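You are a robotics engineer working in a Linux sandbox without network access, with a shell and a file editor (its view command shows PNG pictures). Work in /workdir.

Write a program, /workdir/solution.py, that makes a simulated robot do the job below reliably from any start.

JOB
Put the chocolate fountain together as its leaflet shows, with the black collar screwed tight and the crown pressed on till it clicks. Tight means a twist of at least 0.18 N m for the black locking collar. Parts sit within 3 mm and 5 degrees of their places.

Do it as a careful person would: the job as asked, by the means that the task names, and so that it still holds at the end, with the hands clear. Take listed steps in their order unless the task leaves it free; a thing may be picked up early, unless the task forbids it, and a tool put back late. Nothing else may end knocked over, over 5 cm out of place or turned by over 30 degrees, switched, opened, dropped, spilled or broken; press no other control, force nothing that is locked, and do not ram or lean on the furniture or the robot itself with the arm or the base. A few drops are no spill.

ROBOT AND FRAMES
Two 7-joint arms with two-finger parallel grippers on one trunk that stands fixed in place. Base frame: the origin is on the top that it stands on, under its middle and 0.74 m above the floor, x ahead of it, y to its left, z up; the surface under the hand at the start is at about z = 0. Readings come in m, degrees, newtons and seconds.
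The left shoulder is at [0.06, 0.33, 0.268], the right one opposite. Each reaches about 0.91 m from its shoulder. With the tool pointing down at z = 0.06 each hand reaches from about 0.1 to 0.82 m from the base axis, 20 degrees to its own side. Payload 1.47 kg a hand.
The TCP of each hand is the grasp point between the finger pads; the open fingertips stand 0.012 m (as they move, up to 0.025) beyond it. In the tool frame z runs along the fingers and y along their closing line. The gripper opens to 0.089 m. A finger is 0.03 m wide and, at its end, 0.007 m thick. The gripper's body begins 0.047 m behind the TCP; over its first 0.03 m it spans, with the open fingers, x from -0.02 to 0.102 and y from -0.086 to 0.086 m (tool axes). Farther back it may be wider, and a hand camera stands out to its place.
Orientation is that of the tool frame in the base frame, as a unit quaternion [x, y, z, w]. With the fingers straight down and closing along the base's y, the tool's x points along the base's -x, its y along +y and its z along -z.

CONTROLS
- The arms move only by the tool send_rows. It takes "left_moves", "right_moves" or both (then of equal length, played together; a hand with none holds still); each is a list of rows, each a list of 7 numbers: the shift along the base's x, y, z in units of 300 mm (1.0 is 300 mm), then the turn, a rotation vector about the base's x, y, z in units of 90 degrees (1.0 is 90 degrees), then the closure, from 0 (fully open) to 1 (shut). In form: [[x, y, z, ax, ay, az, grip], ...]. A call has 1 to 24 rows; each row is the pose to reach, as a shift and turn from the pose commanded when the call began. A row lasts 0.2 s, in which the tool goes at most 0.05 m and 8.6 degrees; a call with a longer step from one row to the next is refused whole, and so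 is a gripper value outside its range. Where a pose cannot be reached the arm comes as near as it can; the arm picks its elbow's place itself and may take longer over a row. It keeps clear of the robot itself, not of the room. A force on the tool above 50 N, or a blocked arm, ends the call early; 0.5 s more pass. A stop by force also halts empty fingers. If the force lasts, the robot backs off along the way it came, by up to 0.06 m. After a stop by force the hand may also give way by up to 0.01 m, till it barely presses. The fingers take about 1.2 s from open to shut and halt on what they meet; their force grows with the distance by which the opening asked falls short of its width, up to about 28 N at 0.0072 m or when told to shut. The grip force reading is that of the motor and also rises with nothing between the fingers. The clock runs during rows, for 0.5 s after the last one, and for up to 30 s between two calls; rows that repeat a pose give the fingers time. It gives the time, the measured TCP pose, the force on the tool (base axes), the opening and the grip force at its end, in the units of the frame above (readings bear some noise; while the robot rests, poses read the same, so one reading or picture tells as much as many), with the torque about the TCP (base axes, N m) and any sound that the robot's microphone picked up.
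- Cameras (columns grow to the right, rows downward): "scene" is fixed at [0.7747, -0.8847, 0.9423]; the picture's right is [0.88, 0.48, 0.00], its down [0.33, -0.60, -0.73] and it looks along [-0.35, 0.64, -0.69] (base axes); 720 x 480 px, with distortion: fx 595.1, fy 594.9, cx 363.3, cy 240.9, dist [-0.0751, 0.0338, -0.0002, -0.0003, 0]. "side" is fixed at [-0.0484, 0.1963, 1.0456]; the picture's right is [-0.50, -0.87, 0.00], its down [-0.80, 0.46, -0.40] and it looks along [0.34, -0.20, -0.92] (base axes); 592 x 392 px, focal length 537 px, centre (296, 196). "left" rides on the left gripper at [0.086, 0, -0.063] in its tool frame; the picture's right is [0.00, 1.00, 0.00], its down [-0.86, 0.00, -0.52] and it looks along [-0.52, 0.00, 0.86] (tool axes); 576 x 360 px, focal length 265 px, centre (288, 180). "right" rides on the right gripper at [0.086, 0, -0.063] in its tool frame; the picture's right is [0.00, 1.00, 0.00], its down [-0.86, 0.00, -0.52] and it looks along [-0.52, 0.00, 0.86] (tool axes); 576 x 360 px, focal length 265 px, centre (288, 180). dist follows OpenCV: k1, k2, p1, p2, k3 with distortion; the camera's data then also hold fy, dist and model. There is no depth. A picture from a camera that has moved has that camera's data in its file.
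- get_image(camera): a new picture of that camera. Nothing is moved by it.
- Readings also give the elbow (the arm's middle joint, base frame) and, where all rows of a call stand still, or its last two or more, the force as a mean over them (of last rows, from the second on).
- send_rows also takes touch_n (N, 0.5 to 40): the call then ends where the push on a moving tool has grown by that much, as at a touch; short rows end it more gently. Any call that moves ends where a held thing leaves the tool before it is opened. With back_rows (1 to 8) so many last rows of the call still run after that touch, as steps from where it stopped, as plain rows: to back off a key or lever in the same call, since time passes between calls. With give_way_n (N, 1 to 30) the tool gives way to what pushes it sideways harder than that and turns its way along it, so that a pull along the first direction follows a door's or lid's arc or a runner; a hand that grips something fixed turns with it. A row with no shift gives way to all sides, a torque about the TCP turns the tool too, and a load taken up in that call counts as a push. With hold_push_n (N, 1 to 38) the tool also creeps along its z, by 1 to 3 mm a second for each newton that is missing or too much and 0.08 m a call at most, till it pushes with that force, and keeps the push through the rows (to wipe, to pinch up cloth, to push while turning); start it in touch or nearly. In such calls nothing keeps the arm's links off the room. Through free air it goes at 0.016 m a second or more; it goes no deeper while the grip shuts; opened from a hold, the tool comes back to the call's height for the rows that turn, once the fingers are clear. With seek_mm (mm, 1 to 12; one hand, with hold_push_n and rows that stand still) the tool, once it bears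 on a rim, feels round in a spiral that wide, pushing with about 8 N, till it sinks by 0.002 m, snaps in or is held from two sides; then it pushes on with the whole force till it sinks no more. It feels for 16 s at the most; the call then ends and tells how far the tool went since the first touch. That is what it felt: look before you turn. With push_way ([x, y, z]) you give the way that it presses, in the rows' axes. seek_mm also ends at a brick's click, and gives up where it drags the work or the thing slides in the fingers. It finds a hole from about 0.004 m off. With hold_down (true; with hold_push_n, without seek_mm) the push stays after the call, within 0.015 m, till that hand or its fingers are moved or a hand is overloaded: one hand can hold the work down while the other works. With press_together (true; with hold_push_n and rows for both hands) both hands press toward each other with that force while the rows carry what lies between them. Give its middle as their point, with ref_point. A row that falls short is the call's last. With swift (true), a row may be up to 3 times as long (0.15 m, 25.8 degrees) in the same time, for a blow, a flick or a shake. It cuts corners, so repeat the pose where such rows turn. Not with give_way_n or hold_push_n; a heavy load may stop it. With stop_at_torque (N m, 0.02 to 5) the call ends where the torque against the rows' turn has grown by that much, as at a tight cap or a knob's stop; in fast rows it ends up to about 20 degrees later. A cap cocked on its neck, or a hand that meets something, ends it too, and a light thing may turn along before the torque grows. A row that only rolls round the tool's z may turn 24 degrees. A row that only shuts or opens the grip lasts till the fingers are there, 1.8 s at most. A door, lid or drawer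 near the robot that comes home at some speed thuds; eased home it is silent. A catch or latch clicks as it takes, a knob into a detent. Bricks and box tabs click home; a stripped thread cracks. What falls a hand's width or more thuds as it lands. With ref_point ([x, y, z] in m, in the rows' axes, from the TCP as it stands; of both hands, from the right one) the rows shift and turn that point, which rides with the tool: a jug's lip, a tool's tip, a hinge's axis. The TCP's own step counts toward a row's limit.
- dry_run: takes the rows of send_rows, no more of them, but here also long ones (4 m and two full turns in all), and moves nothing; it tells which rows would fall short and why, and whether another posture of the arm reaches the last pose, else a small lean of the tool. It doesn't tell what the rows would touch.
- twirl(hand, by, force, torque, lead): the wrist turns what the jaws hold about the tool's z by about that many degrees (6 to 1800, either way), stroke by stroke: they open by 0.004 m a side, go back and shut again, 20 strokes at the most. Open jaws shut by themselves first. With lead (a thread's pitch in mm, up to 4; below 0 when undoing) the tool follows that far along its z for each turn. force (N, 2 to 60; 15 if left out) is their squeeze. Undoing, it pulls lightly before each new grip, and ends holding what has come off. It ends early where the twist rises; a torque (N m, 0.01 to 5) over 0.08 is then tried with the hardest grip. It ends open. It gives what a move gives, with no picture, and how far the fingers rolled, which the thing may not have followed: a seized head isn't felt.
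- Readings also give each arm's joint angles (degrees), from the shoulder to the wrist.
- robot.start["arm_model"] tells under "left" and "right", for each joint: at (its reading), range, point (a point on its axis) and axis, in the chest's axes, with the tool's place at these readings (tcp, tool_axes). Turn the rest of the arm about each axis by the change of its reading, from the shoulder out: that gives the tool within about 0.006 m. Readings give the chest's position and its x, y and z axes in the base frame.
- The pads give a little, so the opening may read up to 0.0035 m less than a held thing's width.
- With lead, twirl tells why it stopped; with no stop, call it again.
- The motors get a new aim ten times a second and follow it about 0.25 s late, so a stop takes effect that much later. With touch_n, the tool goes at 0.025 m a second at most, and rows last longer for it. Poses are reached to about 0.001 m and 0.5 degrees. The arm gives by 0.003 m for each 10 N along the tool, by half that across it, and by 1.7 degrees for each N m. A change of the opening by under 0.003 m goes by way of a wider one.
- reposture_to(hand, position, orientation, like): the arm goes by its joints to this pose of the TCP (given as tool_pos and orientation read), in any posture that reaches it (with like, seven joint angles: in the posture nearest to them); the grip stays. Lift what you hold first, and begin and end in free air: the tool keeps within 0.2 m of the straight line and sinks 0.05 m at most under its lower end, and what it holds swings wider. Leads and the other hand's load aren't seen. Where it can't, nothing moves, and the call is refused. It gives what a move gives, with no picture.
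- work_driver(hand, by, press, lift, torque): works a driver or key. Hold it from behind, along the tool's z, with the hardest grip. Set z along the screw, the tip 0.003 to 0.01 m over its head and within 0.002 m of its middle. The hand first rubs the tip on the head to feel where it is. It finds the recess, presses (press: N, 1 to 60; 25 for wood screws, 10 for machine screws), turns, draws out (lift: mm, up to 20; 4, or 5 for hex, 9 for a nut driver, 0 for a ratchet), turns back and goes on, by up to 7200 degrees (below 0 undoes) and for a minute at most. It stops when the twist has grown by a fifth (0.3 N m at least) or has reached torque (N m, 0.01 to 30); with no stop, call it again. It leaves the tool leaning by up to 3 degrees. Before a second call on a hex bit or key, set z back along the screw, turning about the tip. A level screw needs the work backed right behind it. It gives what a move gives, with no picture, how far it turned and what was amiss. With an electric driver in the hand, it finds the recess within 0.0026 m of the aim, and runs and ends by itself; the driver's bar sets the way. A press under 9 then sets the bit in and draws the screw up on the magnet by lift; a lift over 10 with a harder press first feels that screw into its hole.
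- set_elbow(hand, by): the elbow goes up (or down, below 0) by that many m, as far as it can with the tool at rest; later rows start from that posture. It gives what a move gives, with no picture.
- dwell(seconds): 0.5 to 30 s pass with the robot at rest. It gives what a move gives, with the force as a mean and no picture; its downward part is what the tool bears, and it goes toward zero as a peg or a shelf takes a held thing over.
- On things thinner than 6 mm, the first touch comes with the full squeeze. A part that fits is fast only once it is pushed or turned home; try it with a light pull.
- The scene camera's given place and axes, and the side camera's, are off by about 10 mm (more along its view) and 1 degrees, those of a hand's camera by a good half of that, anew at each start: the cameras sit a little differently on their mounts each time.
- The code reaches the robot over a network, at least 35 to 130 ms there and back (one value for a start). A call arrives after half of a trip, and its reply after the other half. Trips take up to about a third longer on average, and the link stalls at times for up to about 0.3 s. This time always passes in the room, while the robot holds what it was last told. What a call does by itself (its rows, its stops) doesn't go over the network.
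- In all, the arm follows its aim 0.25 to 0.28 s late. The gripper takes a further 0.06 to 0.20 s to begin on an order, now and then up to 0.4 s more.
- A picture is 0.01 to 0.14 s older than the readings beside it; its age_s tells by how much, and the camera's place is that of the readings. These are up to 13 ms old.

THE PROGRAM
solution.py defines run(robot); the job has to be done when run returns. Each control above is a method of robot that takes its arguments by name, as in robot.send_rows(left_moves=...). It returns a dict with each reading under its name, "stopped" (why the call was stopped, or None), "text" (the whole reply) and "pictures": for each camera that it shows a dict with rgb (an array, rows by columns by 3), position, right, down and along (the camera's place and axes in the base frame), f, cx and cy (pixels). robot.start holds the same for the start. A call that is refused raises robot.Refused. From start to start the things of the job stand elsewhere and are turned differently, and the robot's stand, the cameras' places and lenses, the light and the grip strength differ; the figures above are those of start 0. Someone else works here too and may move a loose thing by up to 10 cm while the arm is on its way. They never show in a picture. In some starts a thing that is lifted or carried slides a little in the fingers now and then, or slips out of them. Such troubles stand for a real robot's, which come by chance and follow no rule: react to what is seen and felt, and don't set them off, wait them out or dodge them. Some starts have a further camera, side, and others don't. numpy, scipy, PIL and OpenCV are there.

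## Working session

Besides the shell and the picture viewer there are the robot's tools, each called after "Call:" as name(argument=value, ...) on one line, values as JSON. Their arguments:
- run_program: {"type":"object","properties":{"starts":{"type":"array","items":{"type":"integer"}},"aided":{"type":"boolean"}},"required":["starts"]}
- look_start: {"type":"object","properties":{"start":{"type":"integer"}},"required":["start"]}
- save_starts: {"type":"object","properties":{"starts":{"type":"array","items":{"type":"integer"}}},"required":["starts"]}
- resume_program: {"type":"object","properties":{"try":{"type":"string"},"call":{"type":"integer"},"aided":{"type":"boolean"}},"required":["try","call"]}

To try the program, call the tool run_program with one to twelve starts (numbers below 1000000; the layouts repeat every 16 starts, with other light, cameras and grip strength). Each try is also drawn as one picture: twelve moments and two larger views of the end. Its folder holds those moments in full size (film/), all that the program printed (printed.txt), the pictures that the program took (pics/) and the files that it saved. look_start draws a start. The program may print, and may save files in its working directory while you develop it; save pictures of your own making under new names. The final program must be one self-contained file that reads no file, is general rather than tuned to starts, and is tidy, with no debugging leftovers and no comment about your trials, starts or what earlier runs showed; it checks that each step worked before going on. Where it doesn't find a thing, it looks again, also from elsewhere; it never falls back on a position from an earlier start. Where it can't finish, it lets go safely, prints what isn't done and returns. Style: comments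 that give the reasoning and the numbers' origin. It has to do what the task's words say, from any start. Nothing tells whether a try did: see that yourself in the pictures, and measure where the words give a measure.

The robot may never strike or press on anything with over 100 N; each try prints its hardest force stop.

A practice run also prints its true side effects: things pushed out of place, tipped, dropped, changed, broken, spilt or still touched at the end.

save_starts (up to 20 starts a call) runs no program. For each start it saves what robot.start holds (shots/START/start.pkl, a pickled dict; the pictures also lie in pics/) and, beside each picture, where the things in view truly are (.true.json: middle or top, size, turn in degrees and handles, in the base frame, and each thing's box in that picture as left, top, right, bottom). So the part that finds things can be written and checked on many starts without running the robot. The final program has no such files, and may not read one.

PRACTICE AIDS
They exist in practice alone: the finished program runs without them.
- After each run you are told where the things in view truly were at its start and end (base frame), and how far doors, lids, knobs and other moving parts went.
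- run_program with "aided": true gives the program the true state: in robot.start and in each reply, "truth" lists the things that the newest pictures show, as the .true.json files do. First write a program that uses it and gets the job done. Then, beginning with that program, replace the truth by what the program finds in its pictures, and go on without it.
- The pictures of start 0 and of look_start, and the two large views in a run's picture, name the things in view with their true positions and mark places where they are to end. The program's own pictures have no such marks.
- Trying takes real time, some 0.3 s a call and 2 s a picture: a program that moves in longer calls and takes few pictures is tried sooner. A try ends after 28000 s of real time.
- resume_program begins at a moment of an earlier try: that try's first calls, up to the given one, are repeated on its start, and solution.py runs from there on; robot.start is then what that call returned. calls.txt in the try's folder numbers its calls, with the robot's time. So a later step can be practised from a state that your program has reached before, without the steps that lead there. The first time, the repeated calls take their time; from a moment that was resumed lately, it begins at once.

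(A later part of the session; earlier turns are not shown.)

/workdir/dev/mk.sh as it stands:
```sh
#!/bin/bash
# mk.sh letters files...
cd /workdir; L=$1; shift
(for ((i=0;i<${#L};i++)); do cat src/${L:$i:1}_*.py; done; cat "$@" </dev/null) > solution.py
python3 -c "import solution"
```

```bash
cd /workdir; cat src/c_shape.py src/g_scout.py
```

```text
# ------------------------------------------------------------------------------------ the parts

class Shape:
    """A round part, given by its section: corners (radius, height, trust) in mm, anticlockwise.

    Trust is how sharply the edge at that corner, and the flank after it, show in pictures.
    """
    CELL, PAD = 0.00025, 0.02

    def __init__(self, colour, corners):
        corners = np.array(corners, float)
        self.colour, self.section, self.trust = colour, corners[:, :2] / 1000, corners[:, 2]
        self.radius, self.height = self.section.max(0)
        self.flanks = np.roll(self.section, -1, 0) - self.section
        self.normals = unit(self.flanks[:, ::-1] * [1, -1])
        size = np.int32((np.array([self.height + self.PAD, self.radius]) + self.PAD) / self.CELL)
        solid = cv2.fillPoly(np.zeros(size, np.uint8),
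                             [np.int32(np.round((self.section + [0, self.PAD]) / self.CELL))], 1)
        self.depth = (ndimage.distance_transform_edt(solid == 0)
                      - ndimage.distance_transform_edt(solid)) * self.CELL
        self.middle = UP * self.height / 2
        self.cover, self.body = self.balls(), self.inner_points(60)

    def distance(self, points):
        """Signed distance from the part's surface, for points in its frame."""
        r = np.hypot(points[..., 0], points[..., 1]) / self.CELL
        z = (points[..., 2] + self.PAD) / self.CELL
        column, row = np.minimum(r, self.depth.shape[1] - 1), np.clip(z, 0, self.depth.shape[0] - 1)
        near = self.depth[np.int32(row + 0.49), np.int32(column + 0.49)]
        beyond = np.hypot(r - column, z - row) * self.CELL
        return np.where(beyond > 0, np.hypot(beyond + self.PAD, np.sqrt(np.abs(near ** 2 - self.PAD ** 2))), near)

    def hides(self, points, eye):
        """Which points (in the part's frame) its body hides from the eye."""
        ways = unit(eye - points)
        nearest = ((self.middle - points) * ways).sum(1)
        span = np.hypot(self.radius, self.height / 2)
        hidden = np.linalg.norm(points + nearest[:, None] * ways - self.middle, axis=1) < span
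        first = np.maximum(nearest[hidden] - span, 0.001)
        last = np.clip(nearest[hidden] + span, first, np.linalg.norm(eye - points[hidden], axis=1))
        along = np.linspace(first, last, int(span / 0.001) + 10, axis=1)[..., None]
        hidden[hidden] = self.distance(points[hidden, None] + along * ways[hidden, None]).min(1) < -0.0006
        return hidden

    def edges(self, eye, spacing):
        """Points, tangents and trust of the sharp rims and the outline that the eye sees."""
        found = []
        bearing, away = np.arctan2(eye[1], eye[0]), np.hypot(eye[0], eye[1]) + 1e-9
        for i in np.flatnonzero(self.trust):
            (r, z), before, normal, flank = self.section[i], self.normals[i - 1], self.normals[i], self.flanks[i]
            if r > 0 and before[0] * normal[1] - before[1] * normal[0] > 0:
                phi = np.linspace(0, 2 * np.pi, int(2 * np.pi * r / spacing) + 6, endpoint=False)
                sight = np.stack([away * np.cos(phi - bearing) - r, np.full_like(phi, eye[2] - z)], 1)
                facing = (sight @ before > 0).astype(int) + (sight @ normal > 0)
                phi = phi[(facing == 1) | ((facing == 2) & (before @ normal < 0.5))]
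                c, s = np.cos(phi), np.sin(phi)
                found.append(np.stack([r * c, r * s, z + 0 * c, -s, c, 0 * c, i + 0 * c], 1))
            grazing = normal[0] * r - normal[1] * (eye[2] - z)
            if r > 0 and normal[0] > 0 and abs(grazing) < normal[0] * away:
                count = int(np.linalg.norm(flank) / spacing) + 1
                rz = self.section[i] + (np.arange(count)[:, None] + 0.5) / count * flank
                for phi in bearing + np.array([1, -1]) * np.arccos(grazing / (normal[0] * away)):
                    spread = np.array([[np.cos(phi), np.sin(phi), 0], UP])
                    found.append(np.hstack([rz @ spread, np.tile([*unit(flank) @ spread, i], (count, 1))]))
        found = np.concatenate(found)
        found = found[~self.hides(found[:, :3], eye)]
        return found[:, :3], found[:, 3:6], self.trust[found[:, 6].astype(int)]

    def balls(self):
        """Balls (x, y, z, radius) that cover the part, to carry it clear of other things."""
        rows = []
        for (r, z), flank in zip(self.section, self.flanks):
            for share in np.arange(0, 1, 0.02 / np.linalg.norm(flank)):
                r1, z1 = np.array([r, z]) + share * flank
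                phi = np.linspace(0, 2 * np.pi, int(r1 / 0.004) + 1, endpoint=False)
                rows += [(r1 * np.cos(a), r1 * np.sin(a), z1, 0.003) for a in phi]
        rows = np.array(rows)
        return rows[np.unique(np.round(rows[:, :3] / 0.018), axis=0, return_index=True)[1]]

    def inner_points(self, count):
        """Points spread evenly through the part's material: from any side they show its colour."""
        row, column = np.nonzero(self.depth < -0.0008)
        share = np.cumsum(column + 1.0) / np.sum(column + 1.0)
        chosen = np.searchsorted(share, (np.arange(count) + 0.5) / count)
        r, phi = column[chosen] * self.CELL, 2.4 * np.arange(count)  # 2.4 radians: the golden angle
        return np.stack([r * np.cos(phi), r * np.sin(phi), row[chosen] * self.CELL - self.PAD], 1)

    def resting(self, tilt, heading):
        """Its pose when it rests on z = 0, tilted toward this heading, with its middle over the origin."""
        R = rot_z(float(heading)) @ rot_y(float(tilt))
        lowest = (self.section[:, 1] * R[2, 2] - self.section[:, 0] * abs(R[2, 0])).min()
        return Pose(-(R @ self.middle) * [1, 1, 0] - UP * lowest, R)


def tier(skirt, bore, height):
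    """A dome with a neck of 12 mm on top, whose wall is 3.9 mm thick."""
    neck, rise = bore + 3.9, height - 12
    dome = [(neck + (skirt - neck) * r, rise * z) for r, z in ((1, 0), (0.93, 0.32), (0.71, 0.66), (0.35, 0.92))]
    return Shape("steel", [(*corner, 0.3) for corner in dome]
                 + [(neck, rise, 0.5), (neck, height, 0.7), (bore, height, 1), (bore, rise - 2, 0)]
                 + [(r - 2.5, max(z - 2, 0), 0) for r, z in dome[::-1]])


# The sections were measured in close pictures of the parts, to about 0.3 mm.
SHAPES = {
    "base": Shape("brown", [(0, 4, 0), (70, 4, 0), (70, 9, 0.3), (70, 58, 0.5), (68.3, 64, 0.5), (62, 68, 0.5),
                            (30, 75, 0.2), (11.1, 75, 1), (11.1, 98, 0.5), (9.5, 99, 0), (3.7, 99, 1),
                            (3.7, 119, 0.5), (0, 119, 0)]),
    "ring": Shape("red", [(11.7, 0, 0.5), (20.9, 0, 1), (20.9, 6, 1), (11.7, 6, 0.5)]),
    "basin": Shape("steel", [(11.6, 0, 0.3), (55, 0, 0), (72, 9, 0), (82, 22, 0), (85, 30, 0), (88.1, 31, 0.7),
                             (88.1, 32.6, 1), (83.6, 32.6, 0.5), (79, 23, 0), (69, 11, 0), (53, 3, 0), (11.6, 3, 1)]),
    "collar": Shape("black", [(11.5, 0, 0.3), (17.6, 0, 1), (17.6, 15, 1), (11.5, 15, 0.5)]),
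    "auger": Shape("cream", [(0, 0, 0), (12, 0, 1), (12, 21, 0.7), (4.8, 21, 0.7), (4.8, 128, 1), (0, 128, 0)]),
    "tower": Shape("steel", [(19, 0, 0.7), (23.5, 0, 1), (23.5, 44, 0.5), (20.8, 44, 1), (20.8, 83, 0.5),
                             (18.2, 83, 1), (18.2, 119, 0.5), (15.6, 119, 1), (15.6, 150, 1), (13, 150, 1),
                             (13, 22, 0), (19, 18, 0)]),
    "large tier": tier(63, 21.4, 31),
    "medium tier": tier(51.5, 18.8, 30),
    "small tier": tier(39.5, 16.3, 28),
    "crown": Shape("dark", [(16.3, 0, 0.3), (20.3, 0, 0.7), (20.3, 12, 0.7), (26.9, 24, 1), (24.5, 24, 0),
                            (20.5, 15, 0), (16.3, 15, 0.3)]),
}
# What the arms keep clear of: the auger with its flights, and the base with its knob on any side.
BULKS = dict(SHAPES, auger=Shape("cream", [(0, 0, 0), (12, 0, 0), (12, 128, 0), (0, 128, 0)]),
             base=Shape("brown", [(0, 0, 0), (82, 0, 0), (82, 48, 0), (70, 50, 0), (68, 64, 0), (30, 74.5, 0),
                                  (11, 74.5, 0), (11, 99, 0), (4, 99, 0), (4, 119, 0), (0, 119, 0)]))


# ----------------------------------------------------------------------------- finding the parts

# Large parts first: once found, they mask the pictures for the smaller ones of their colour.
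SEARCH_ORDER = ("basin", "large tier", "medium tier", "small tier", "tower", "auger", "ring", "crown", "collar")
# Three views from 0.42 m cover the right arm's side of the table; the left arm's are their mirror images.
SURVEY = np.array([(0.42, -0.28, 0), (0.12, -0.2, 0), (0.33, 0.03, 0)])
TALLEST = 0.17  # the tower standing on the board, and 1 cm
LYING = {"tower": 94, "auger": 90, "crown": 75}  # the tilt of a part that lies on its two widest rims


def lying(name):
    return [SHAPES[name].resting(LYING.get(name, 90), heading) for heading in range(0, 360, 15)]


def attitudes_of(name):
    """The attitudes in which a part can come to rest, in groups; it is laid out in one of the first group."""
    groups = [lying(name), [Pose()]] if name == "tower" else [[Pose()], lying(name)]
    # Long parts don't stay on their heads, and the ring and the collar are alike at both ends.
    return groups + [[SHAPES[name].resting(180, 0)]] * (name not in ("tower", "auger", "ring", "collar"))


def viewpoints(arm, target, distance, elevation, unlike):
    """Options to see the target from about this elevation, and from another side than the eyes in unlike."""
    chance = np.random.default_rng(len(unlike))
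    low, high = (0, -25, -70, -0.3, -0.3), (360, 25, 90, 0.3, 0.05)
    heading, side, lean, across, upward = chance.uniform(low, high, (1100, 5)).T
    axes = rot_z(heading + 90) @ rot_y(side) @ rot_z(-90.0) @ rot_y(180 - lean)
    # The target may lie off the picture's middle (across, upward), but not down among the fingers.
    sights = (axes @ CAMERA_MOUNT.R @ unit(np.c_[across, upward, np.ones_like(side)])[..., None])[..., 0]
    costs = 4 * np.abs(np.degrees(np.arcsin(-sights[:, 2])) - elevation) + 60 * np.hypot(across, upward)
    for eye in unlike:
        costs += 4 * np.maximum(55 - np.degrees(np.arccos(np.clip(sights @ unit(target - eye), -1, 1))), 0)
    line, other = target - sights[:, None] * np.linspace(0.06, distance, 12)[:, None], arm.other.all_balls(bare=True)
    # The robot's stand or the other arm may be in the line of sight.
    to_other = (distance_matrix(line.reshape(-1, 3), other[:, :3]) - other[:, 3]).reshape(len(line), -1)
    for distances in (capsule_distance(line, STAND + FEET), to_other):
        costs += 200 * (distances.min(1) < 0.015)
    places, load = target - sights * distance - axes @ CAMERA_MOUNT.p, arm.load()
    return [Option(costs[i], [Pose(places[i], axes[i])], load) for i in np.argsort(costs)[:350]]


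class Scout:
    """Finds the parts with the hand cameras, and keeps their poses in the room."""

    def __init__(self, arms, room):
        self.arms, self.room = arms, room
        self.cameras = {hand: Camera() for hand in HANDS}
        self.seen = collections.defaultdict(list)  # for each part, the views that showed it where it is
        self.last_place = {}

    def picture(self, arm):
        time.sleep(0.3)  # a picture is up to 0.14 s old, and the arm has only just come to rest
        picture = arm.link.call("get_image", camera=arm.hand)["pictures"][arm.hand]
        robot_balls = np.vstack([arm.link_balls(), arm.other.all_balls(bare=True), FIXED_BALLS])
        view = View(picture, self.cameras[arm.hand], arm.gap, robot_balls)
        arm.bias = view.camera.compare(view.stated, arm.read_tool)
        return view

    def look(self, arm, target, distance, elevation, unlike=()):
        """A view of the target from another side than the views in unlike."""
        arm.other.park()
        arm.enter(arm.plans(viewpoints(arm, target, distance, elevation, [view.eye.p for view in unlike])))
        return self.picture(arm)

    def arm_for(self, target):
        return self.arms["left" if target[1] > 0 else "right"]

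    def survey(self):
        """Look over the table, calibrate both cameras, and find the board and all parts."""
        room, views = self.room, []
        room.unknown = TALLEST
        for hand in ("left", "right"):
            views += [self.look(self.arms[hand], target * MIRROR[hand], 0.42, 80) for target in SURVEY]
            find_fingers(views[-len(SURVEY):])
        room.board = find_board(views)
        balance(views, room.board)
        base = next(ColourMap(views, "brown", room.ground(), [room.leaflet()]).places("base", [Pose()], 1), None)
        if base is None:
            raise Trouble("the fountain's base is not in sight")
        # The base, seen from three sides, tells how each camera sits on its mount.
        base = Pose([*base.p[:2], BOARD_TOP])
        for hand in HANDS:
            close = []
            for _ in range(3):
                close.append(self.look(self.arms[hand], base.p + UP * 0.08, 0.26, 50, close))
            views += close
            own = [view for view in views if view.camera is self.cameras[hand]]
            base = fit(own, "base", [base], grid(0.016, 0.002), LEVEL_SHIFT)
            base = adjust(own, {"base": base}, LEVEL_SHIFT, calibrate=True, reaches=(8, 6, 4, 3, 2, 2))["base"]
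        room.parts["base"], doubtful = base, []
        for name in SEARCH_ORDER:
            found = search(views, name, attitudes_of(name)[0], room)
            if found and found[0][0] > LIKELY:
                room.parts[name] = found[0][1]
            if not found or found[0][0] < (LIKELY + CERTAIN) / 2 or name == "tower":  # any upright bar looks like it
                doubtful.append(name)
            if name == "medium tier":
                self.calibrate(views)
        for name, pose in room.parts.items():
            self.seen[name] = best_views(views, name, pose, room.without(name), 3)
        for name in doubtful:
            with contextlib.suppress(Trouble):  # it is looked for again at its turn, when the table is emptier
                if name not in room.parts or not self.inspect(name):
                    self.find(name)
        room.unknown = 0.0

    def calibrate(self, views):
        """Refine the cameras' mounts on all parts that stand flat on the board: they lie far apart."""
        flat = {name: Pose([*pose.p[:2], BOARD_TOP]) for name, pose in self.room.parts.items()
                if angle_between(pose.axis, UP) < 4 and abs(pose.p[2] - BOARD_TOP) < 0.005}
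        self.room.parts.update(adjust(views, flat, LEVEL_SHIFT, calibrate=True, reaches=(4, 3, 2, 2)))

    def forget(self, name, place=None):
        pose = self.room.parts.pop(name, None)
        self.last_place[name] = pose.p if place is None and pose else place
        self.seen[name] = []

    def confirm(self, name, view):
        """Whether this view shows the part about where it is thought to be; if so, its pose is refined."""
        pose, others = self.room.parts[name], self.room.without(name)
        alone = fit([view], name, [pose], grid(0.007, 0.001), ANY_WAY, others)
        score = match([view], name, alone, others)
        if score < CERTAIN:  # among many other poses one may suit a little better by chance
            other = fit([view], name, variants(name, pose, self.room), grid(0.016, 0.0015), ANY_WAY, others)
            if match([view], name, other, others) > score + 0.06:
                alone, score = other, match([view], name, other, others)
        # A part that shows just where the earlier views put it needs less proof.
        if score < LIKELY - 0.08 * is_near(name, alone, pose):
            return False
        # Earlier views tell its depth better than one view does, unless it has moved since.
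        views = self.seen[name][-3:] + [view]
        fits = [adjust(views, {name: guess}, ANY_WAY, others, reaches=(4, 3, 2, 2, 1.5))[name]
                for guess in (pose, alone)]
        fits = [pose for pose in fits if match([view], name, pose, others) > score - 0.06]
        if not fits:
            views, fits = [view], [alone]
        pose = max(fits, key=lambda pose: match(views, name, pose, others))
        self.seen[name], self.room.parts[name] = views, pose
        if angle_between(pose.axis, UP) < 4:  # nearly level on the table or the board means exactly so
            middle = pose.to_world(SHAPES[name].middle)
            for floor in (0.0, BOARD_TOP):
                if abs(pose.p[2] - floor) < 0.003:
                    self.room.parts.update(adjust(views, {name: Pose([*middle[:2], floor])}, LEVEL_SHIFT, others))
        return True

    def inspect(self, name, first=None):
        """See closely whether a part is about where it is thought to be; it is forgotten if it is not."""
        if any(self.confirm(name, view) for view in self.views_of(name, first)):
            return True
        self.forget(name)
        return False

    def find(self, name, seat=None):
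        """Look for a part: round its last place, then all over the table, then all over it from other sides.

        With the pose of its seat, it is also looked for on its way down there.
        """
        room, last, views = self.room, self.last_place.get(name), []
        rounds = [[(self.arms[hand], target * MIRROR[hand], distance, elevation) for hand in HANDS for target in SURVEY]
                  for distance, elevation in ((0.36, 80), (0.36, 55))]
        if last is not None:
            rounds.insert(0, [(self.arm_for(last), last * [1, 1, 0], 0.33, elevation) for elevation in (80, 55)])
        before, room.unknown = room.unknown, max(room.unknown, min(SHAPES[name].height + 0.02, TALLEST))
        room.suspects = [(name, seat.moved(UP * rise)) for rise in (0, 0.04)] if seat else []
        try:
            for looks in rounds:
                for look in looks:
                    with contextlib.suppress(Blocked):
                        views.append(self.look(*look, unlike=views[-1:]))
                if not views:
                    continue
                found = [item for attitudes in attitudes_of(name) for item in search(views, name, attitudes, room)]
                others = room.without(name)
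                if seat:
                    near = best_views(views, name, seat, others, 3)
                    pose = fit(near, name, [seat], grid(0.002, 0.002, np.arange(0, 0.14, 0.002)), ANY_WAY, others)
                    found.append((match(near, name, pose, others), pose))
                for score, pose in sorted(found, key=lambda item: -item[0])[:2]:
                    if score > LIKELY - 0.05:
                        room.parts[name], self.seen[name] = pose, best_views(views, name, pose, others, 3)
                        if self.inspect(name):
                            return
        finally:
            room.unknown, room.suspects = before, []
        raise Trouble("the %s is nowhere to be seen" % name)

    def track(self, views, names, held=()):
        """Follow the fountain's axis by the named parts on it; returns whether they showed.

        A held part is measured in the same pictures, so that the cameras' own errors drop out.
        """
        def best(start, reach, step):
            parts = {name: pose.moved(start * (name in names)) for name, pose in self.room.parts.items()}
            others = {name: [item for item in parts.items() if item[0] != name] + list(held) for name in names}
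            traces = [Trace.of_part(view, name, parts[name], others[name], 3.0) for view in views for name in names]
            shifts = grid(reach, step)
            scores = sum(trace.support(shifts) for trace in traces) / (sum(trace.trust.sum() for trace in traces) + 30)
            return scores.max(), start + shifts[scores.argmax()]

        # It scores 0.5 to 0.75 where it stands and up to 0.42 elsewhere. Someone may have moved it by 0.1 m.
        score, shift = best(np.zeros(3), 0.004, 0.0004)
        if score < 0.45:
            score, shift = best(best(np.zeros(3), 0.11, 0.002)[1], 0.006, 0.0005)
            if score < 0.53:
                return False
        self.room.parts.update({name: self.room.parts[name].moved(shift) for name in names})
        return True

    def shows(self, name, view):
        """Whether the view shows the fountain, and a part within 2 mm of where it was put on it."""
        if not self.track([view], self.room.mounted + [name]):
            return False
        pose, others, shifts = self.room.parts[name], self.room.without(name), grid(0.0015, 0.0005, (-0.001, 0, 0.001))
        pose = pose.moved(shifts[agreement([view], name, pose, others, shifts).argmax()])
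        return match([view], name, pose, others) > LIKELY - 0.04

    def views_of(self, name, first=None):
        """Yields the first view, if one is given, then up to two new close views of a part from other sides."""
        middle, views = self.room.parts[name].to_world(SHAPES[name].middle), [first] * bool(first)
        yield from views
        distance = max(0.2, self.room.unknown + 0.1)
        for elevation in (65, 50):
            with contextlib.suppress(Blocked):
                views.append(self.look(self.arm_for(middle), middle, distance, elevation, views))
                yield views[-1]

    def measure_held(self, arm, from_beside):
        """Measure how the part sits in the fingers. It may have slid along the pads, or turned between them.

        The hand's own camera sees that foreshortened; the other hand's can see it squarely, from beside.
        """
        name, middle = arm.held, SHAPES[arm.held].middle
        views, others = [self.picture(arm)], self.room.without(name)
        tool, doubt = views[0].tool, ANY_WAY / 3
        pose, (x, y, z) = tool * arm.in_hand, tool.R.T
        if from_beside:
            target, ahead = pose.to_world(middle / 2), np.cross(y, UP)
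            with contextlib.suppress(Blocked):
                options = viewpoints(arm.other, target, 0.28, 25, [target + ahead, target - ahead])
                arm.other.enter(arm.other.plans(options))
                views.append(self.picture(arm.other))
            arm.other.park()
        near = adjust(views, {name: pose}, doubt, others, reaches=(5, 4, 3, 2, 2, 1.5))[name]
        score = agreement(views, name, near, others)[0]
        if score < 0.7:
            pads = tool.to_world(UP * (fingertip(arm.gap) - 0.008))
            droops = range(-18, 19, 3) if name == "basin" and score < 0.55 else [0]  # its wall is curved
            guesses = [pose.turned(turn(np.radians(y * angle + x * droop)), pads)
                       for angle in range(-30, 31, 3) for droop in droops]
            far = fit(views, name, guesses, grid(0.014, 0.0014)[:, :2] @ [x, z], doubt, others)
            if agreement(views, name, far, others)[0] > score + 0.03:
                near = far
        arm.in_hand = tool.inverse() * near
        self.track(views, self.room.mounted, [(name, near)])
        return views
```

```bash
cd /workdir; cat src/d_vision.py
```

```text
# --------------------------------------------------------------------------------------- seeing

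# Colours as (log red/green, log blue/green, mean log level): their middles and spreads under the
# room's lights. Steel mirrors what is round it, so it spreads the most.
COLOURS = {"teal": ((-0.43, 0.07, 4.58), (0.09, 0.08, 0.5)), "red": ((1.15, -0.08, 4.25), (0.22, 0.09, 0.4)),
           "steel": ((-0.01, -0.03, 4.85), (0.07, 0.055, 0.5)), "cream": ((0.03, -0.11, 4.95), (0.05, 0.05, 0.4)),
           "black": ((0.04, -0.03, 2.7), (0.08, 0.08, 0.4)), "dark": ((0.4, -0.14, 3.15), (0.19, 0.11, 0.38)),
           "brown": ((0.5, -0.22, 3.95), (0.11, 0.11, 0.35))}
# Pieces of a finger's outline (mm; across, outward from the pad, beyond the tip).
FINGER_EDGES = (((-15.5, 0.4, -28), (-15.5, 0.4, -5)), ((-11, 0.75, 0), (11, 0.75, 0)),
                ((14.5, 3, -1.1), (14.5, 7, -1.1)), ((15, 7.3, -11), (15, 7.3, -3)))
# A hand camera's stated pose is steady to 0.15 mm and 0.04 degrees, its mount off by 6 mm and 0.6.
VIEW_NOISE = np.array([0.00015] * 3 + [0.0007] * 3)
MOUNT_ERROR = np.array([0.006] * 3 + [0.01] * 3)
# A part's match is 0.45 to 0.85 where it is; look-alikes reach 0.48.
LIKELY, CERTAIN = 0.42, 0.54
# The ways a part may be off, as columns of shift (m) and tilt (radians) about its middle.
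ANY_WAY = np.diag([0.004] * 3 + [0.15] * 3)
LEVEL_SHIFT = ANY_WAY[:, :2]


class Camera:
    """What is learnt about a hand's camera: its stated place on the tool, its true pose from there, its colour cast."""

    def __init__(self):
        self.place, self.mount, self.cast = CAMERA_MOUNT, Pose(), np.zeros(3, np.float32)
        self.offsets = []

    def compare(self, stated, read_tool):
        """Compare a stated pose with the tool's reading; returns that reading's bias, as a shift and a turn.

        The bias is some 1 mm and steady in base axes. The stated place may lie 1 cm along the view from
        the usual one, which turns with the hand; so views from several sides tell the two apart.
        """
        tool = stated * CAMERA_MOUNT.inverse()
        self.offsets.append((stated.axis, tool.p - read_tool.p, twist_between(read_tool.R, tool.R)))
        sights, shifts, twists = np.swapaxes(self.offsets, 0, 1)
        priors = np.diag([0.25, 0.25, 0.25, 0.025])  # the noise of 0.25 mm over those sizes
        rows = np.vstack([np.c_[np.eye(3), sight] for sight in sights] + [priors])
        *bias, ahead = np.linalg.lstsq(rows, np.r_[shifts.ravel(), np.zeros(4)], rcond=None)[0]
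        self.place = CAMERA_MOUNT * Pose(UP * ahead)
        return np.r_[bias, twists.mean(0)]


class View:
    """A hand camera's picture."""

    def __init__(self, picture, camera, gap, robot_balls):
        self.rgb, self.camera, self.gap = picture["rgb"], camera, gap
        u, _, vt = np.linalg.svd(np.stack([picture["right"], picture["down"], picture["along"]], 1))
        self.stated = Pose(picture["position"], u @ vt)
        # The stated centre counts from the picture's corner, OpenCV from the first pixel's middle.
        self.focal, self.centre = picture["f"], np.array([picture["cx"], picture["cy"]]) - 0.5
        self.robot_balls = robot_balls
        # Dividing by the brightness round about lifts the dark parts' edges, which are sharp but faint.
        smooth = cv2.GaussianBlur(np.float32(self.rgb), (0, 0), 0.6)
        light = np.sqrt(cv2.GaussianBlur(smooth.mean(2), (0, 0), 4) / 64 + 0.08)[..., None]
        self.slopes = [cv2.Sobel(smooth, -1, 1 - k, k, scale=1 / 8) / light for k in (0, 1)]
        red, green, blue = np.moveaxis(np.log(cv2.GaussianBlur(smooth, (0, 0), 0.8) + 10), -1, 0)
        self.tints = np.stack([red - green, blue - green, (red + green + blue) / 3], -1)
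        self.refresh()

    @property
    def tool(self):
        return self.stated * self.camera.place.inverse()

    def refresh(self):
        """Take up the newest calibration, and note how far each pixel sees before it meets the robot."""
        self.eye = self.stated * self.camera.mount
        rays, centres = unit(self.rays(4)), self.eye.to_local(self.robot_balls[:, :3])
        along = np.float32(rays) @ np.float32(centres.T)
        meets = along > np.sqrt(np.abs((centres ** 2).sum(1) - self.robot_balls[:, 3] ** 2))
        self.free = np.float32(np.where(meets, along, 9).min(-1) * rays[..., 2]).repeat(4, 0).repeat(4, 1)
        tip, inner = fingertip(self.gap), self.gap / 2
        for side, (thick, end) in itertools.product((1, -1), ((0.008, tip), (0.011, tip - 0.011), (0.03, tip - 0.05))):
            box = itertools.product((-0.017, 0.017), side * np.array([inner - 0.0004, inner + thick + 0.001]),
                                    (end + 0.001, -0.047))
            corners = self.project(self.tool.to_world(list(box)))[0]
            cv2.fillConvexPoly(self.free, cv2.convexHull(np.int32(np.round(corners))), 0)
        self.free[[0, 1, -2, -1]] = self.free[:, [0, 1, -2, -1]] = 0

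    def project(self, points):
        local = self.eye.to_local(points)
        depth = local[..., 2]
        return local[..., :2] / np.maximum(depth, 0.01)[..., None] * self.focal + self.centre, depth

    def rays(self, every):
        """The rays through the middles of squares of so many pixels, in the camera's frame."""
        row, column = np.indices(np.array(self.rgb.shape[:2]) // every) * every + (every - 1) / 2
        return np.dstack([column - self.centre[0], row - self.centre[1], 0 * row + self.focal])

    def table_spots(self):
        """For each pixel, x and y of the spot where it looks at z = 0."""
        rays = self.rays(1) @ self.eye.R.T
        return self.eye.p[:2] + rays[..., :2] * self.eye.p[2] / np.maximum(-rays[..., 2:], 1e-3)

    def pixels_of(self, points):
        """Rows and columns of these points, and which of them are in view."""
        pixels, depth = self.project(points)
        column, row = np.moveaxis(np.int32(np.clip(pixels + 0.5, 0, np.array(self.free.shape[::-1]) - 1)), -1, 0)
        return (row, column), (self.free[row, column] > depth) & (depth > 0.02)

    def sees(self, points, others=()):
        """Which points are in view; others are (name, pose) of parts that may hide them."""
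        seen = self.pixels_of(points)[1]
        for name, pose in others:
            seen[seen] = ~SHAPES[name].hides(pose.to_local(points[seen]), pose.to_local(self.eye.p))
        return seen

    def likeness(self, pixels, colour):
        """How like this colour the pixels are, 0 to 1; it halves at 2.5 times the colour's spread."""
        middle, spread = np.float32(COLOURS[colour])
        return 1 / (1 + (((self.tints[pixels] - self.camera.cast - middle) / (2.5 * spread)) ** 2).sum(-1) ** 2)

    def contrast(self, pixels, normals):
        """The change of colour per pixel across edges with these normals, less half that along them."""
        gx, gy = (cv2.remap(s, np.float32(pixels), None, cv2.INTER_LINEAR) for s in self.slopes)
        nx, ny = np.float32(normals.T)[:, :, None, None]
        across, along = gx * nx + gy * ny, gy * nx - gx * ny
        return np.maximum(np.sqrt((across ** 2).sum(-1)) - 0.5 * np.sqrt((along ** 2).sum(-1)), 0)


class Trace:
    """Edges of a model as one view should show them."""
    FAINT = 5.0  # contrast at which an edge counts half; grain and soft shadows stay under it

    def __init__(self, view, points, tangents, trust):
        self.view, self.points, self.trust = view, points, trust
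        self.pixels, self.depth = view.project(points)
        ahead = view.project(points + 1e-4 * tangents)[0] - self.pixels + 1e-12
        self.normals = unit(ahead)[:, ::-1] * [1, -1]

    @classmethod
    def of_part(cls, view, name, pose, others=(), every=2.0):
        """One point for so many pixels of edge."""
        shape, eye = SHAPES[name], pose.to_local(view.eye.p)
        points, tangents, trust = shape.edges(eye, every * np.linalg.norm(eye - shape.middle) / view.focal)
        points, tangents = pose.to_world(points), tangents @ pose.R.T
        keep = view.sees(points, others)
        return cls(view, points[keep], tangents[keep], trust[keep])

    @classmethod
    def of_fingers(cls, view):
        """The straight edges of the open fingers' outline."""
        tip, inner = fingertip(view.gap), view.gap / 2
        points, tangents = [], []
        for side, (a, b) in itertools.product((1, -1), FINGER_EDGES):
            a, b = ((np.array(end) / 1000 + [0, inner, tip]) * [1, side, 1] for end in (a, b))
            points += list(np.linspace(a, b, 10))
            tangents += [unit(b - a)] * 10
        return cls(view, view.tool.to_world(points), np.array(tangents) @ view.tool.R.T, np.ones(len(points)))

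    def support(self, shifts):
        """For each shift of the model, the trust of the points that then lie on an edge."""
        if not len(self.points):
            return np.zeros(len(shifts))
        contrasts = (self.view.contrast(self.view.project(self.points[:, None] + some)[0], self.normals)
                     for some in np.split(shifts, range(300, len(shifts), 300)))
        return np.concatenate([self.trust @ (c / (c + self.FAINT)) for c in contrasts])

    def misses(self, reach):
        """How far (pixels, along the normal) the best edge within reach lies, and its strength (0 to 1)."""
        steps = np.arange(-reach - 0.5, reach + 0.6, 0.5)
        contrast = self.view.contrast(self.pixels[:, None] + steps[:, None] * self.normals[:, None], self.normals)
        before, here, after = contrast[:, :-2], contrast[:, 1:-1], contrast[:, 2:]
        strength = np.where((here > before) & (here >= after), here / (here + self.FAINT), 0)
        best = np.arange(len(here)), np.argmax(strength ** 2 * np.exp(-(steps[1:-1] / reach) ** 2), 1)
        vertex = (after - before)[best] / (4 * (2 * here - before - after)[best] + 1e-6)
        return steps[1:-1][best[1]] + np.clip(vertex, -0.25, 0.25), strength[best]

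    def rates(self):
        """Pixels along the normal for each m that a point moves, in base axes."""
        slant = ((self.pixels - self.view.centre) * self.normals).sum(1, keepdims=True)
        return np.hstack([self.normals * self.view.focal, -slant]) / self.depth[:, None] @ self.view.eye.R.T


def grid(reach, step, heights=(0.0,)):
    """Level shifts within a disc, at each of the heights."""
    line = np.arange(-int(reach / step), int(reach / step) + 1) * step
    return np.array([s for s in itertools.product(line, line, heights) if np.hypot(s[0], s[1]) <= reach + 1e-9])


def agreement(views, name, pose, others=(), shifts=np.zeros((1, 3)), every=2.0):
    """For each shift of a part, the share of its edges that the pictures bear out."""
    traces = [Trace.of_part(view, name, pose, others, every) for view in views]
    # The added trust keeps a few lucky points of a part that is barely in view from counting.
    return sum(t.support(shifts) for t in traces) / (sum(t.trust.sum() for t in traces) + 16 / every)


def match(views, name, pose, others=()):
    """How well the pictures show this part at this pose, by its edges and its colour, 0 to 1."""
    if name == "tower":  # its flanks mirror the table, so its colour tells little
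        return 0.9 * agreement(views, name, pose, others)[0]
    body = pose.to_world(SHAPES[name].body)
    likeness = np.concatenate([view.likeness(view.pixels_of(body)[0], SHAPES[name].colour)[view.sees(body, others)]
                               for view in views])
    shown = 0.85 if name == "auger" else 1  # its flights, which are not modelled, hide some of its edges
    return agreement(views, name, pose, others)[0] / shown * np.sqrt(likeness.sum() / (len(likeness) + 1))


def adjust(views, poses, doubt, others=(), calibrate=False, reaches=(3, 3, 2, 2, 1.5)):
    """Least squares of the parts' poses (a dict by name) on the views' edges; returns the new poses.

    With calibrate, the cameras' mounts are fitted too, held by the edges of the open fingers.
    """
    poses, cameras = dict(poses), list(dict.fromkeys(view.camera for view in views))
    ends = np.cumsum([0] + [doubt.shape[1]] * len(poses) + [6] * (len(cameras) + len(views)))
    columns = {key: slice(a, b) for key, a, b in zip([*poses, *cameras, *views], ends, ends[1:])}
    so_far = np.zeros(ends[-1])
    for reach in reaches:
        normal, pull = np.eye(ends[-1]), -so_far.copy()
        for view, name in itertools.product(views, list(poses) + ["fingers"] * calibrate):
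            if name == "fingers":
                trace = Trace.of_fingers(view)
            else:
                trace = Trace.of_part(view, name, poses[name],
                                      list(others) + [item for item in poses.items() if item[0] != name])
            if not len(trace.points):
                continue
            miss, strength = trace.misses(reach)
            rates, rows = trace.rates(), np.zeros((len(miss), ends[-1]))
            by_eye = -np.hstack([rates @ view.eye.R, np.cross(trace.points - view.eye.p, rates) @ view.eye.R])
            rows[:, columns[view.camera]] = by_eye * MOUNT_ERROR * calibrate
            if name != "fingers":
                lever = trace.points - poses[name].to_world(SHAPES[name].middle)
                rows[:, columns[name]] = np.hstack([rates, np.cross(lever, rates)]) @ doubt
                rows[:, columns[view]] = by_eye * VIEW_NOISE
            weight = trace.trust * strength ** 2 / (1 + (2.5 * miss / reach) ** 2)
            normal += rows.T @ (rows * weight[:, None])
            pull += rows.T @ (weight * miss)
        step = np.linalg.solve(normal, pull)
        for name, pose in poses.items():
            so_far[columns[name]] += step[columns[name]]
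            change = doubt @ step[columns[name]]
            poses[name] = pose.turned(turn(change[3:]), pose.to_world(SHAPES[name].middle)).moved(change[:3])
        if calibrate:
            for camera in cameras:
                change = step[columns[camera]] * MOUNT_ERROR
                camera.mount *= Pose(change[:3], turn(change[3:]))
            for view in views:
                view.refresh()
    return poses


def fit(views, name, guesses, shifts, doubt, others=()):
    """The pose that suits the pictures best: the best of these guesses and shifts, then adjusted."""
    scores = np.array([agreement(views, name, guess, others, shifts, every=4.0) for guess in guesses])
    best, shift = np.unravel_index(scores.argmax(), scores.shape)
    return adjust(views, {name: guesses[best].moved(shifts[shift])}, doubt, others, reaches=(4, 3, 2, 2, 1.5))[name]


def find_fingers(views):
    """Set the mount of these views' camera roughly, by where its open fingers show."""
    shifts = grid(0.016, 0.0007, np.arange(-0.03, 0.0301, 0.0015))  # four times the mount's usual error
    support = sum(Trace.of_fingers(view).support(shifts @ view.eye.R.T) for view in views)
    views[0].camera.mount *= Pose(-shifts[support.argmax()])
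    for view in views:
        view.refresh()
    adjust(views, {}, LEVEL_SHIFT, calibrate=True)


class ColourMap:
    """Where the views show a colour, in slices over the ground (a grid of points).

    Pixels that look past the ground, at the robot's feet or at the masked clouds of points don't count.
    """
    CELL, SLICE = 0.004, 0.008

    def __init__(self, views, colour, ground, masked=()):
        self.views, self.colour, self.ground, self.slices = views, colour, ground, {}
        self.masks = []
        for view in views:
            spots = view.table_spots()
            mask = np.uint8(((spots > ground[3, 3, :2]) & (spots < ground[-4, -4, :2])).all(-1))
            for cloud in list(masked) + FLANGES:
                pixels, depth = view.project(cloud)
                if depth.max() > 0.02:
                    hull = cv2.convexHull(np.int32(pixels[depth > 0.02]))
                    cv2.polylines(cv2.fillConvexPoly(mask, hull, 0), [hull], True, 0, 5)
            self.masks.append(mask)

    @classmethod
    def area(cls, low, high):
        """Points at z = 0 that fill a rectangle."""
        x, y = np.meshgrid(*(np.arange(a, b, cls.CELL) for a, b in zip(low, high)), indexing="ij")
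        return np.stack([x, y, 0 * x], -1)

    def at(self, height):
        level = int(round(height / self.SLICE))
        if level not in self.slices:
            total, count = 0.0, 0.4  # a point that only one view sees counts less
            for view, mask in zip(self.views, self.masks):
                pixels, seen = view.pixels_of(self.ground + UP * level * self.SLICE)
                seen = seen * mask[pixels]
                total, count = total + seen * view.likeness(pixels, self.colour), count + seen
            self.slices[level] = np.float32(total / count)
        return self.slices[level]

    def places(self, name, attitudes, count):
        """The poses, among these attitudes all over the ground, at which a part covers most of the colour."""
        shape = SHAPES[name]
        scores = np.array([sum(cv2.warpAffine(self.at(z), np.array([[1, 0, -y / self.CELL], [0, 1, -x / self.CELL]]),
                                              self.ground.shape[1::-1])
                               for x, y, z in attitude.to_world(shape.body)) for attitude in attitudes])
        # Glare on the table has pale colours too, but it spreads wide, where a part makes a peak.
        width = int((4 * shape.radius + 0.04) / self.CELL)
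        peaks = (scores - 0.7 * ndimage.uniform_filter(scores, (1, width, width))) / len(shape.body)
        for _ in range(count):
            k, *cell = np.unravel_index(peaks.argmax(), peaks.shape)
            if peaks.max() < 0.12:
                return
            place = self.ground[tuple(cell)]
            yield attitudes[k].moved(place)
            peaks[:, np.linalg.norm((self.ground - place)[..., :2], axis=-1) < 0.025] = 0


def find_board(views):
    """The board's middle: where a rectangle of its size holds the most teal."""
    ground = ColourMap.area((0.0, -0.7), (0.75, 0.7))
    teal = ColourMap(views, "teal", ground).at(BOARD_TOP)
    held = ndimage.uniform_filter(np.minimum(teal, 0.5), np.int32(2 * BOARD_HALF / ColourMap.CELL))
    if held.max() < 0.2:
        raise Trouble("the teal board is not in sight")
    return ground[np.unravel_index(held.argmax(), held.shape)][:2]


def balance(views, board):
    """Set the cameras' casts by the board: the other colours are off by 0.8 of what its teal is off."""
    spots = ColourMap.area(board - 0.9 * BOARD_HALF, board + 0.9 * BOARD_HALF).reshape(-1, 3) + UP * BOARD_TOP
    for camera in {view.camera for view in views}:
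        tints = [view.tints[view.pixels_of(spots)[0]][view.sees(spots)] for view in views if view.camera is camera]
        camera.cast = 0.8 * (np.median(np.concatenate(tints), 0) - np.float32(COLOURS["teal"][0]))


def best_views(views, name, pose, others, count, nearest=0.0):
    """The views that show the most of this part from close by, but not closer than nearest."""
    body = pose.to_world(SHAPES[name].body[::3])

    def worth(view):
        away = np.linalg.norm(view.eye.p - body.mean(0))
        return view.sees(body, others).sum() / (away + 3 * max(nearest - away, 0))
    return sorted(views, key=worth, reverse=True)[:count]


def edge_places(views, name, room, count):
    """The upright poses all over the table that the edges in the pictures bear out best, in tiles of 8 cm."""
    found, tile = [], grid(0.057, 0.002)
    tile = tile[np.abs(tile).max(1) <= 0.04]
    for middle in room.ground()[10::20, 10::20].reshape(-1, 3):
        places = (middle + tile)[room.is_open(middle + tile, SHAPES[name].radius)]
        if len(places):
            places[:, 2] = room.floor(places)
            near = best_views(views, name, Pose(middle), (), 3, nearest=0.3)
            scores = agreement(near, name, Pose(middle), (), places - middle, every=8.0)
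            found.append((scores.max(), Pose(places[scores.argmax()])))
    for _, pose in sorted(found, key=lambda item: -item[0])[:count]:
        yield pose


def is_near(name, one, other):
    """Whether two poses of a part agree to 3 mm and 5 degrees."""
    middle = SHAPES[name].middle
    apart = np.linalg.norm(one.to_world(middle) - other.to_world(middle))
    return apart < 0.003 and angle_between(one.axis, other.axis) < 5


def variants(name, guess, room):
    """A guess at a loose part's pose, and the poses like it that fitting alone would not reach."""
    middle, is_low = guess.to_world(SHAPES[name].middle), SHAPES[name].height < 0.035
    if guess.axis[2] ** 2 < 0.5:  # it lies: a long part may point a little aside or the other way, a low one any way
        ways = range(0, 180, 12) if is_low else (0, -4, 4, -8, 8)
        return [guess.turned(rot_z(float(way + end)), middle) for way in ways for end in (0, 180)]
    # It stands: on the table or on the board, and a low part may lean on the board's edge or a neighbour.
    level = guess.turned(swing(guess.axis, UP * np.sign(guess.axis[2])), middle)
    leans = [turn(rot_z(float(way))[0] * 0.25) for way in range(0, 360, 60) if is_low]
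    poses = ([level.moved(UP * rise) for rise in (0, -BOARD_TOP, BOARD_TOP)]
             + [level.turned(lean, middle).moved(UP * rise) for lean in leans for rise in (-0.004, 0.004)])
    return [guess] + [pose for pose in poses if room.sunk(name, pose) < 0.005]


def guesses_for(views, name, attitudes, room):
    """Yields poses at which the views suggest a part; the leaflet and the known parts are masked."""
    colour, ground = SHAPES[name].colour, room.ground()
    clouds = {other: pose.to_world(SHAPES[other].cover[:, :3]) for other, pose in room.without(name)}
    plain = list(ColourMap(views, colour, ground, [room.leaflet(), *clouds.values()]).places(name, attitudes, 7))
    yield from plain
    if colour not in ("steel", "cream"):  # it stands out from the basin and the base, so it may be seen in or on them
        masked = [cloud for other, cloud in clouds.items() if other not in ("base", "basin")]
        for guess in ColourMap(views, colour, ground, [room.leaflet(), *masked]).places(name, attitudes, 6):
            if not any(is_near(name, guess, other) for other in plain):
                yield guess
    if name == "tower":
        yield from edge_places(views, name, room, 3)


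def search(views, name, attitudes, room):
    """Where a part may rest on the table in one of these attitudes: (match, pose), the best first."""
    shape, others, found = SHAPES[name], room.without(name), []
    for guess in guesses_for(views, name, attitudes, room):
        body = guess.to_world(shape.body)
        if any(SHAPES[other].distance(pose.to_local(body)).min() < -0.012 for other, pose in others):
            continue
        near = best_views(views, name, guess, others, 3)
        pose = fit(near, name, variants(name, guess, room), grid(0.01 + shape.height / 12, 0.002), ANY_WAY, others)
        if room.sunk(name, pose) > 0.012:  # deeper than the cameras' errors explain
            continue
        # A glimpse of a corner of it proves little.
        shown = sum(view.sees(pose.to_world(shape.body), others).mean() for view in views)
        found.append((match(views, name, pose, others) * min(0.5 + shown / 2, 1), pose))
        if found[-1][0] > CERTAIN:
            break
    return sorted(found, key=lambda item: -item[0])
```

```bash
cd /workdir; dev/mk.sh abcdefgh; python3 dev/lint.py | grep -v ^word; grep -n -i -E "truth|pickle|open\(|debug" solution.py; md5sum solution.py; cp solution.py dev/final_0450.py; cp -r src dev/src_0450
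```

```text
unused def run 1961
undefined set()
745:        places = (middle + tile)[room.is_open(middle + tile, SHAPES[name].radius)]
857:    def is_open(self, points, margin):
6afb068fbd7009da20e73436bc97b19b  solution.py
```

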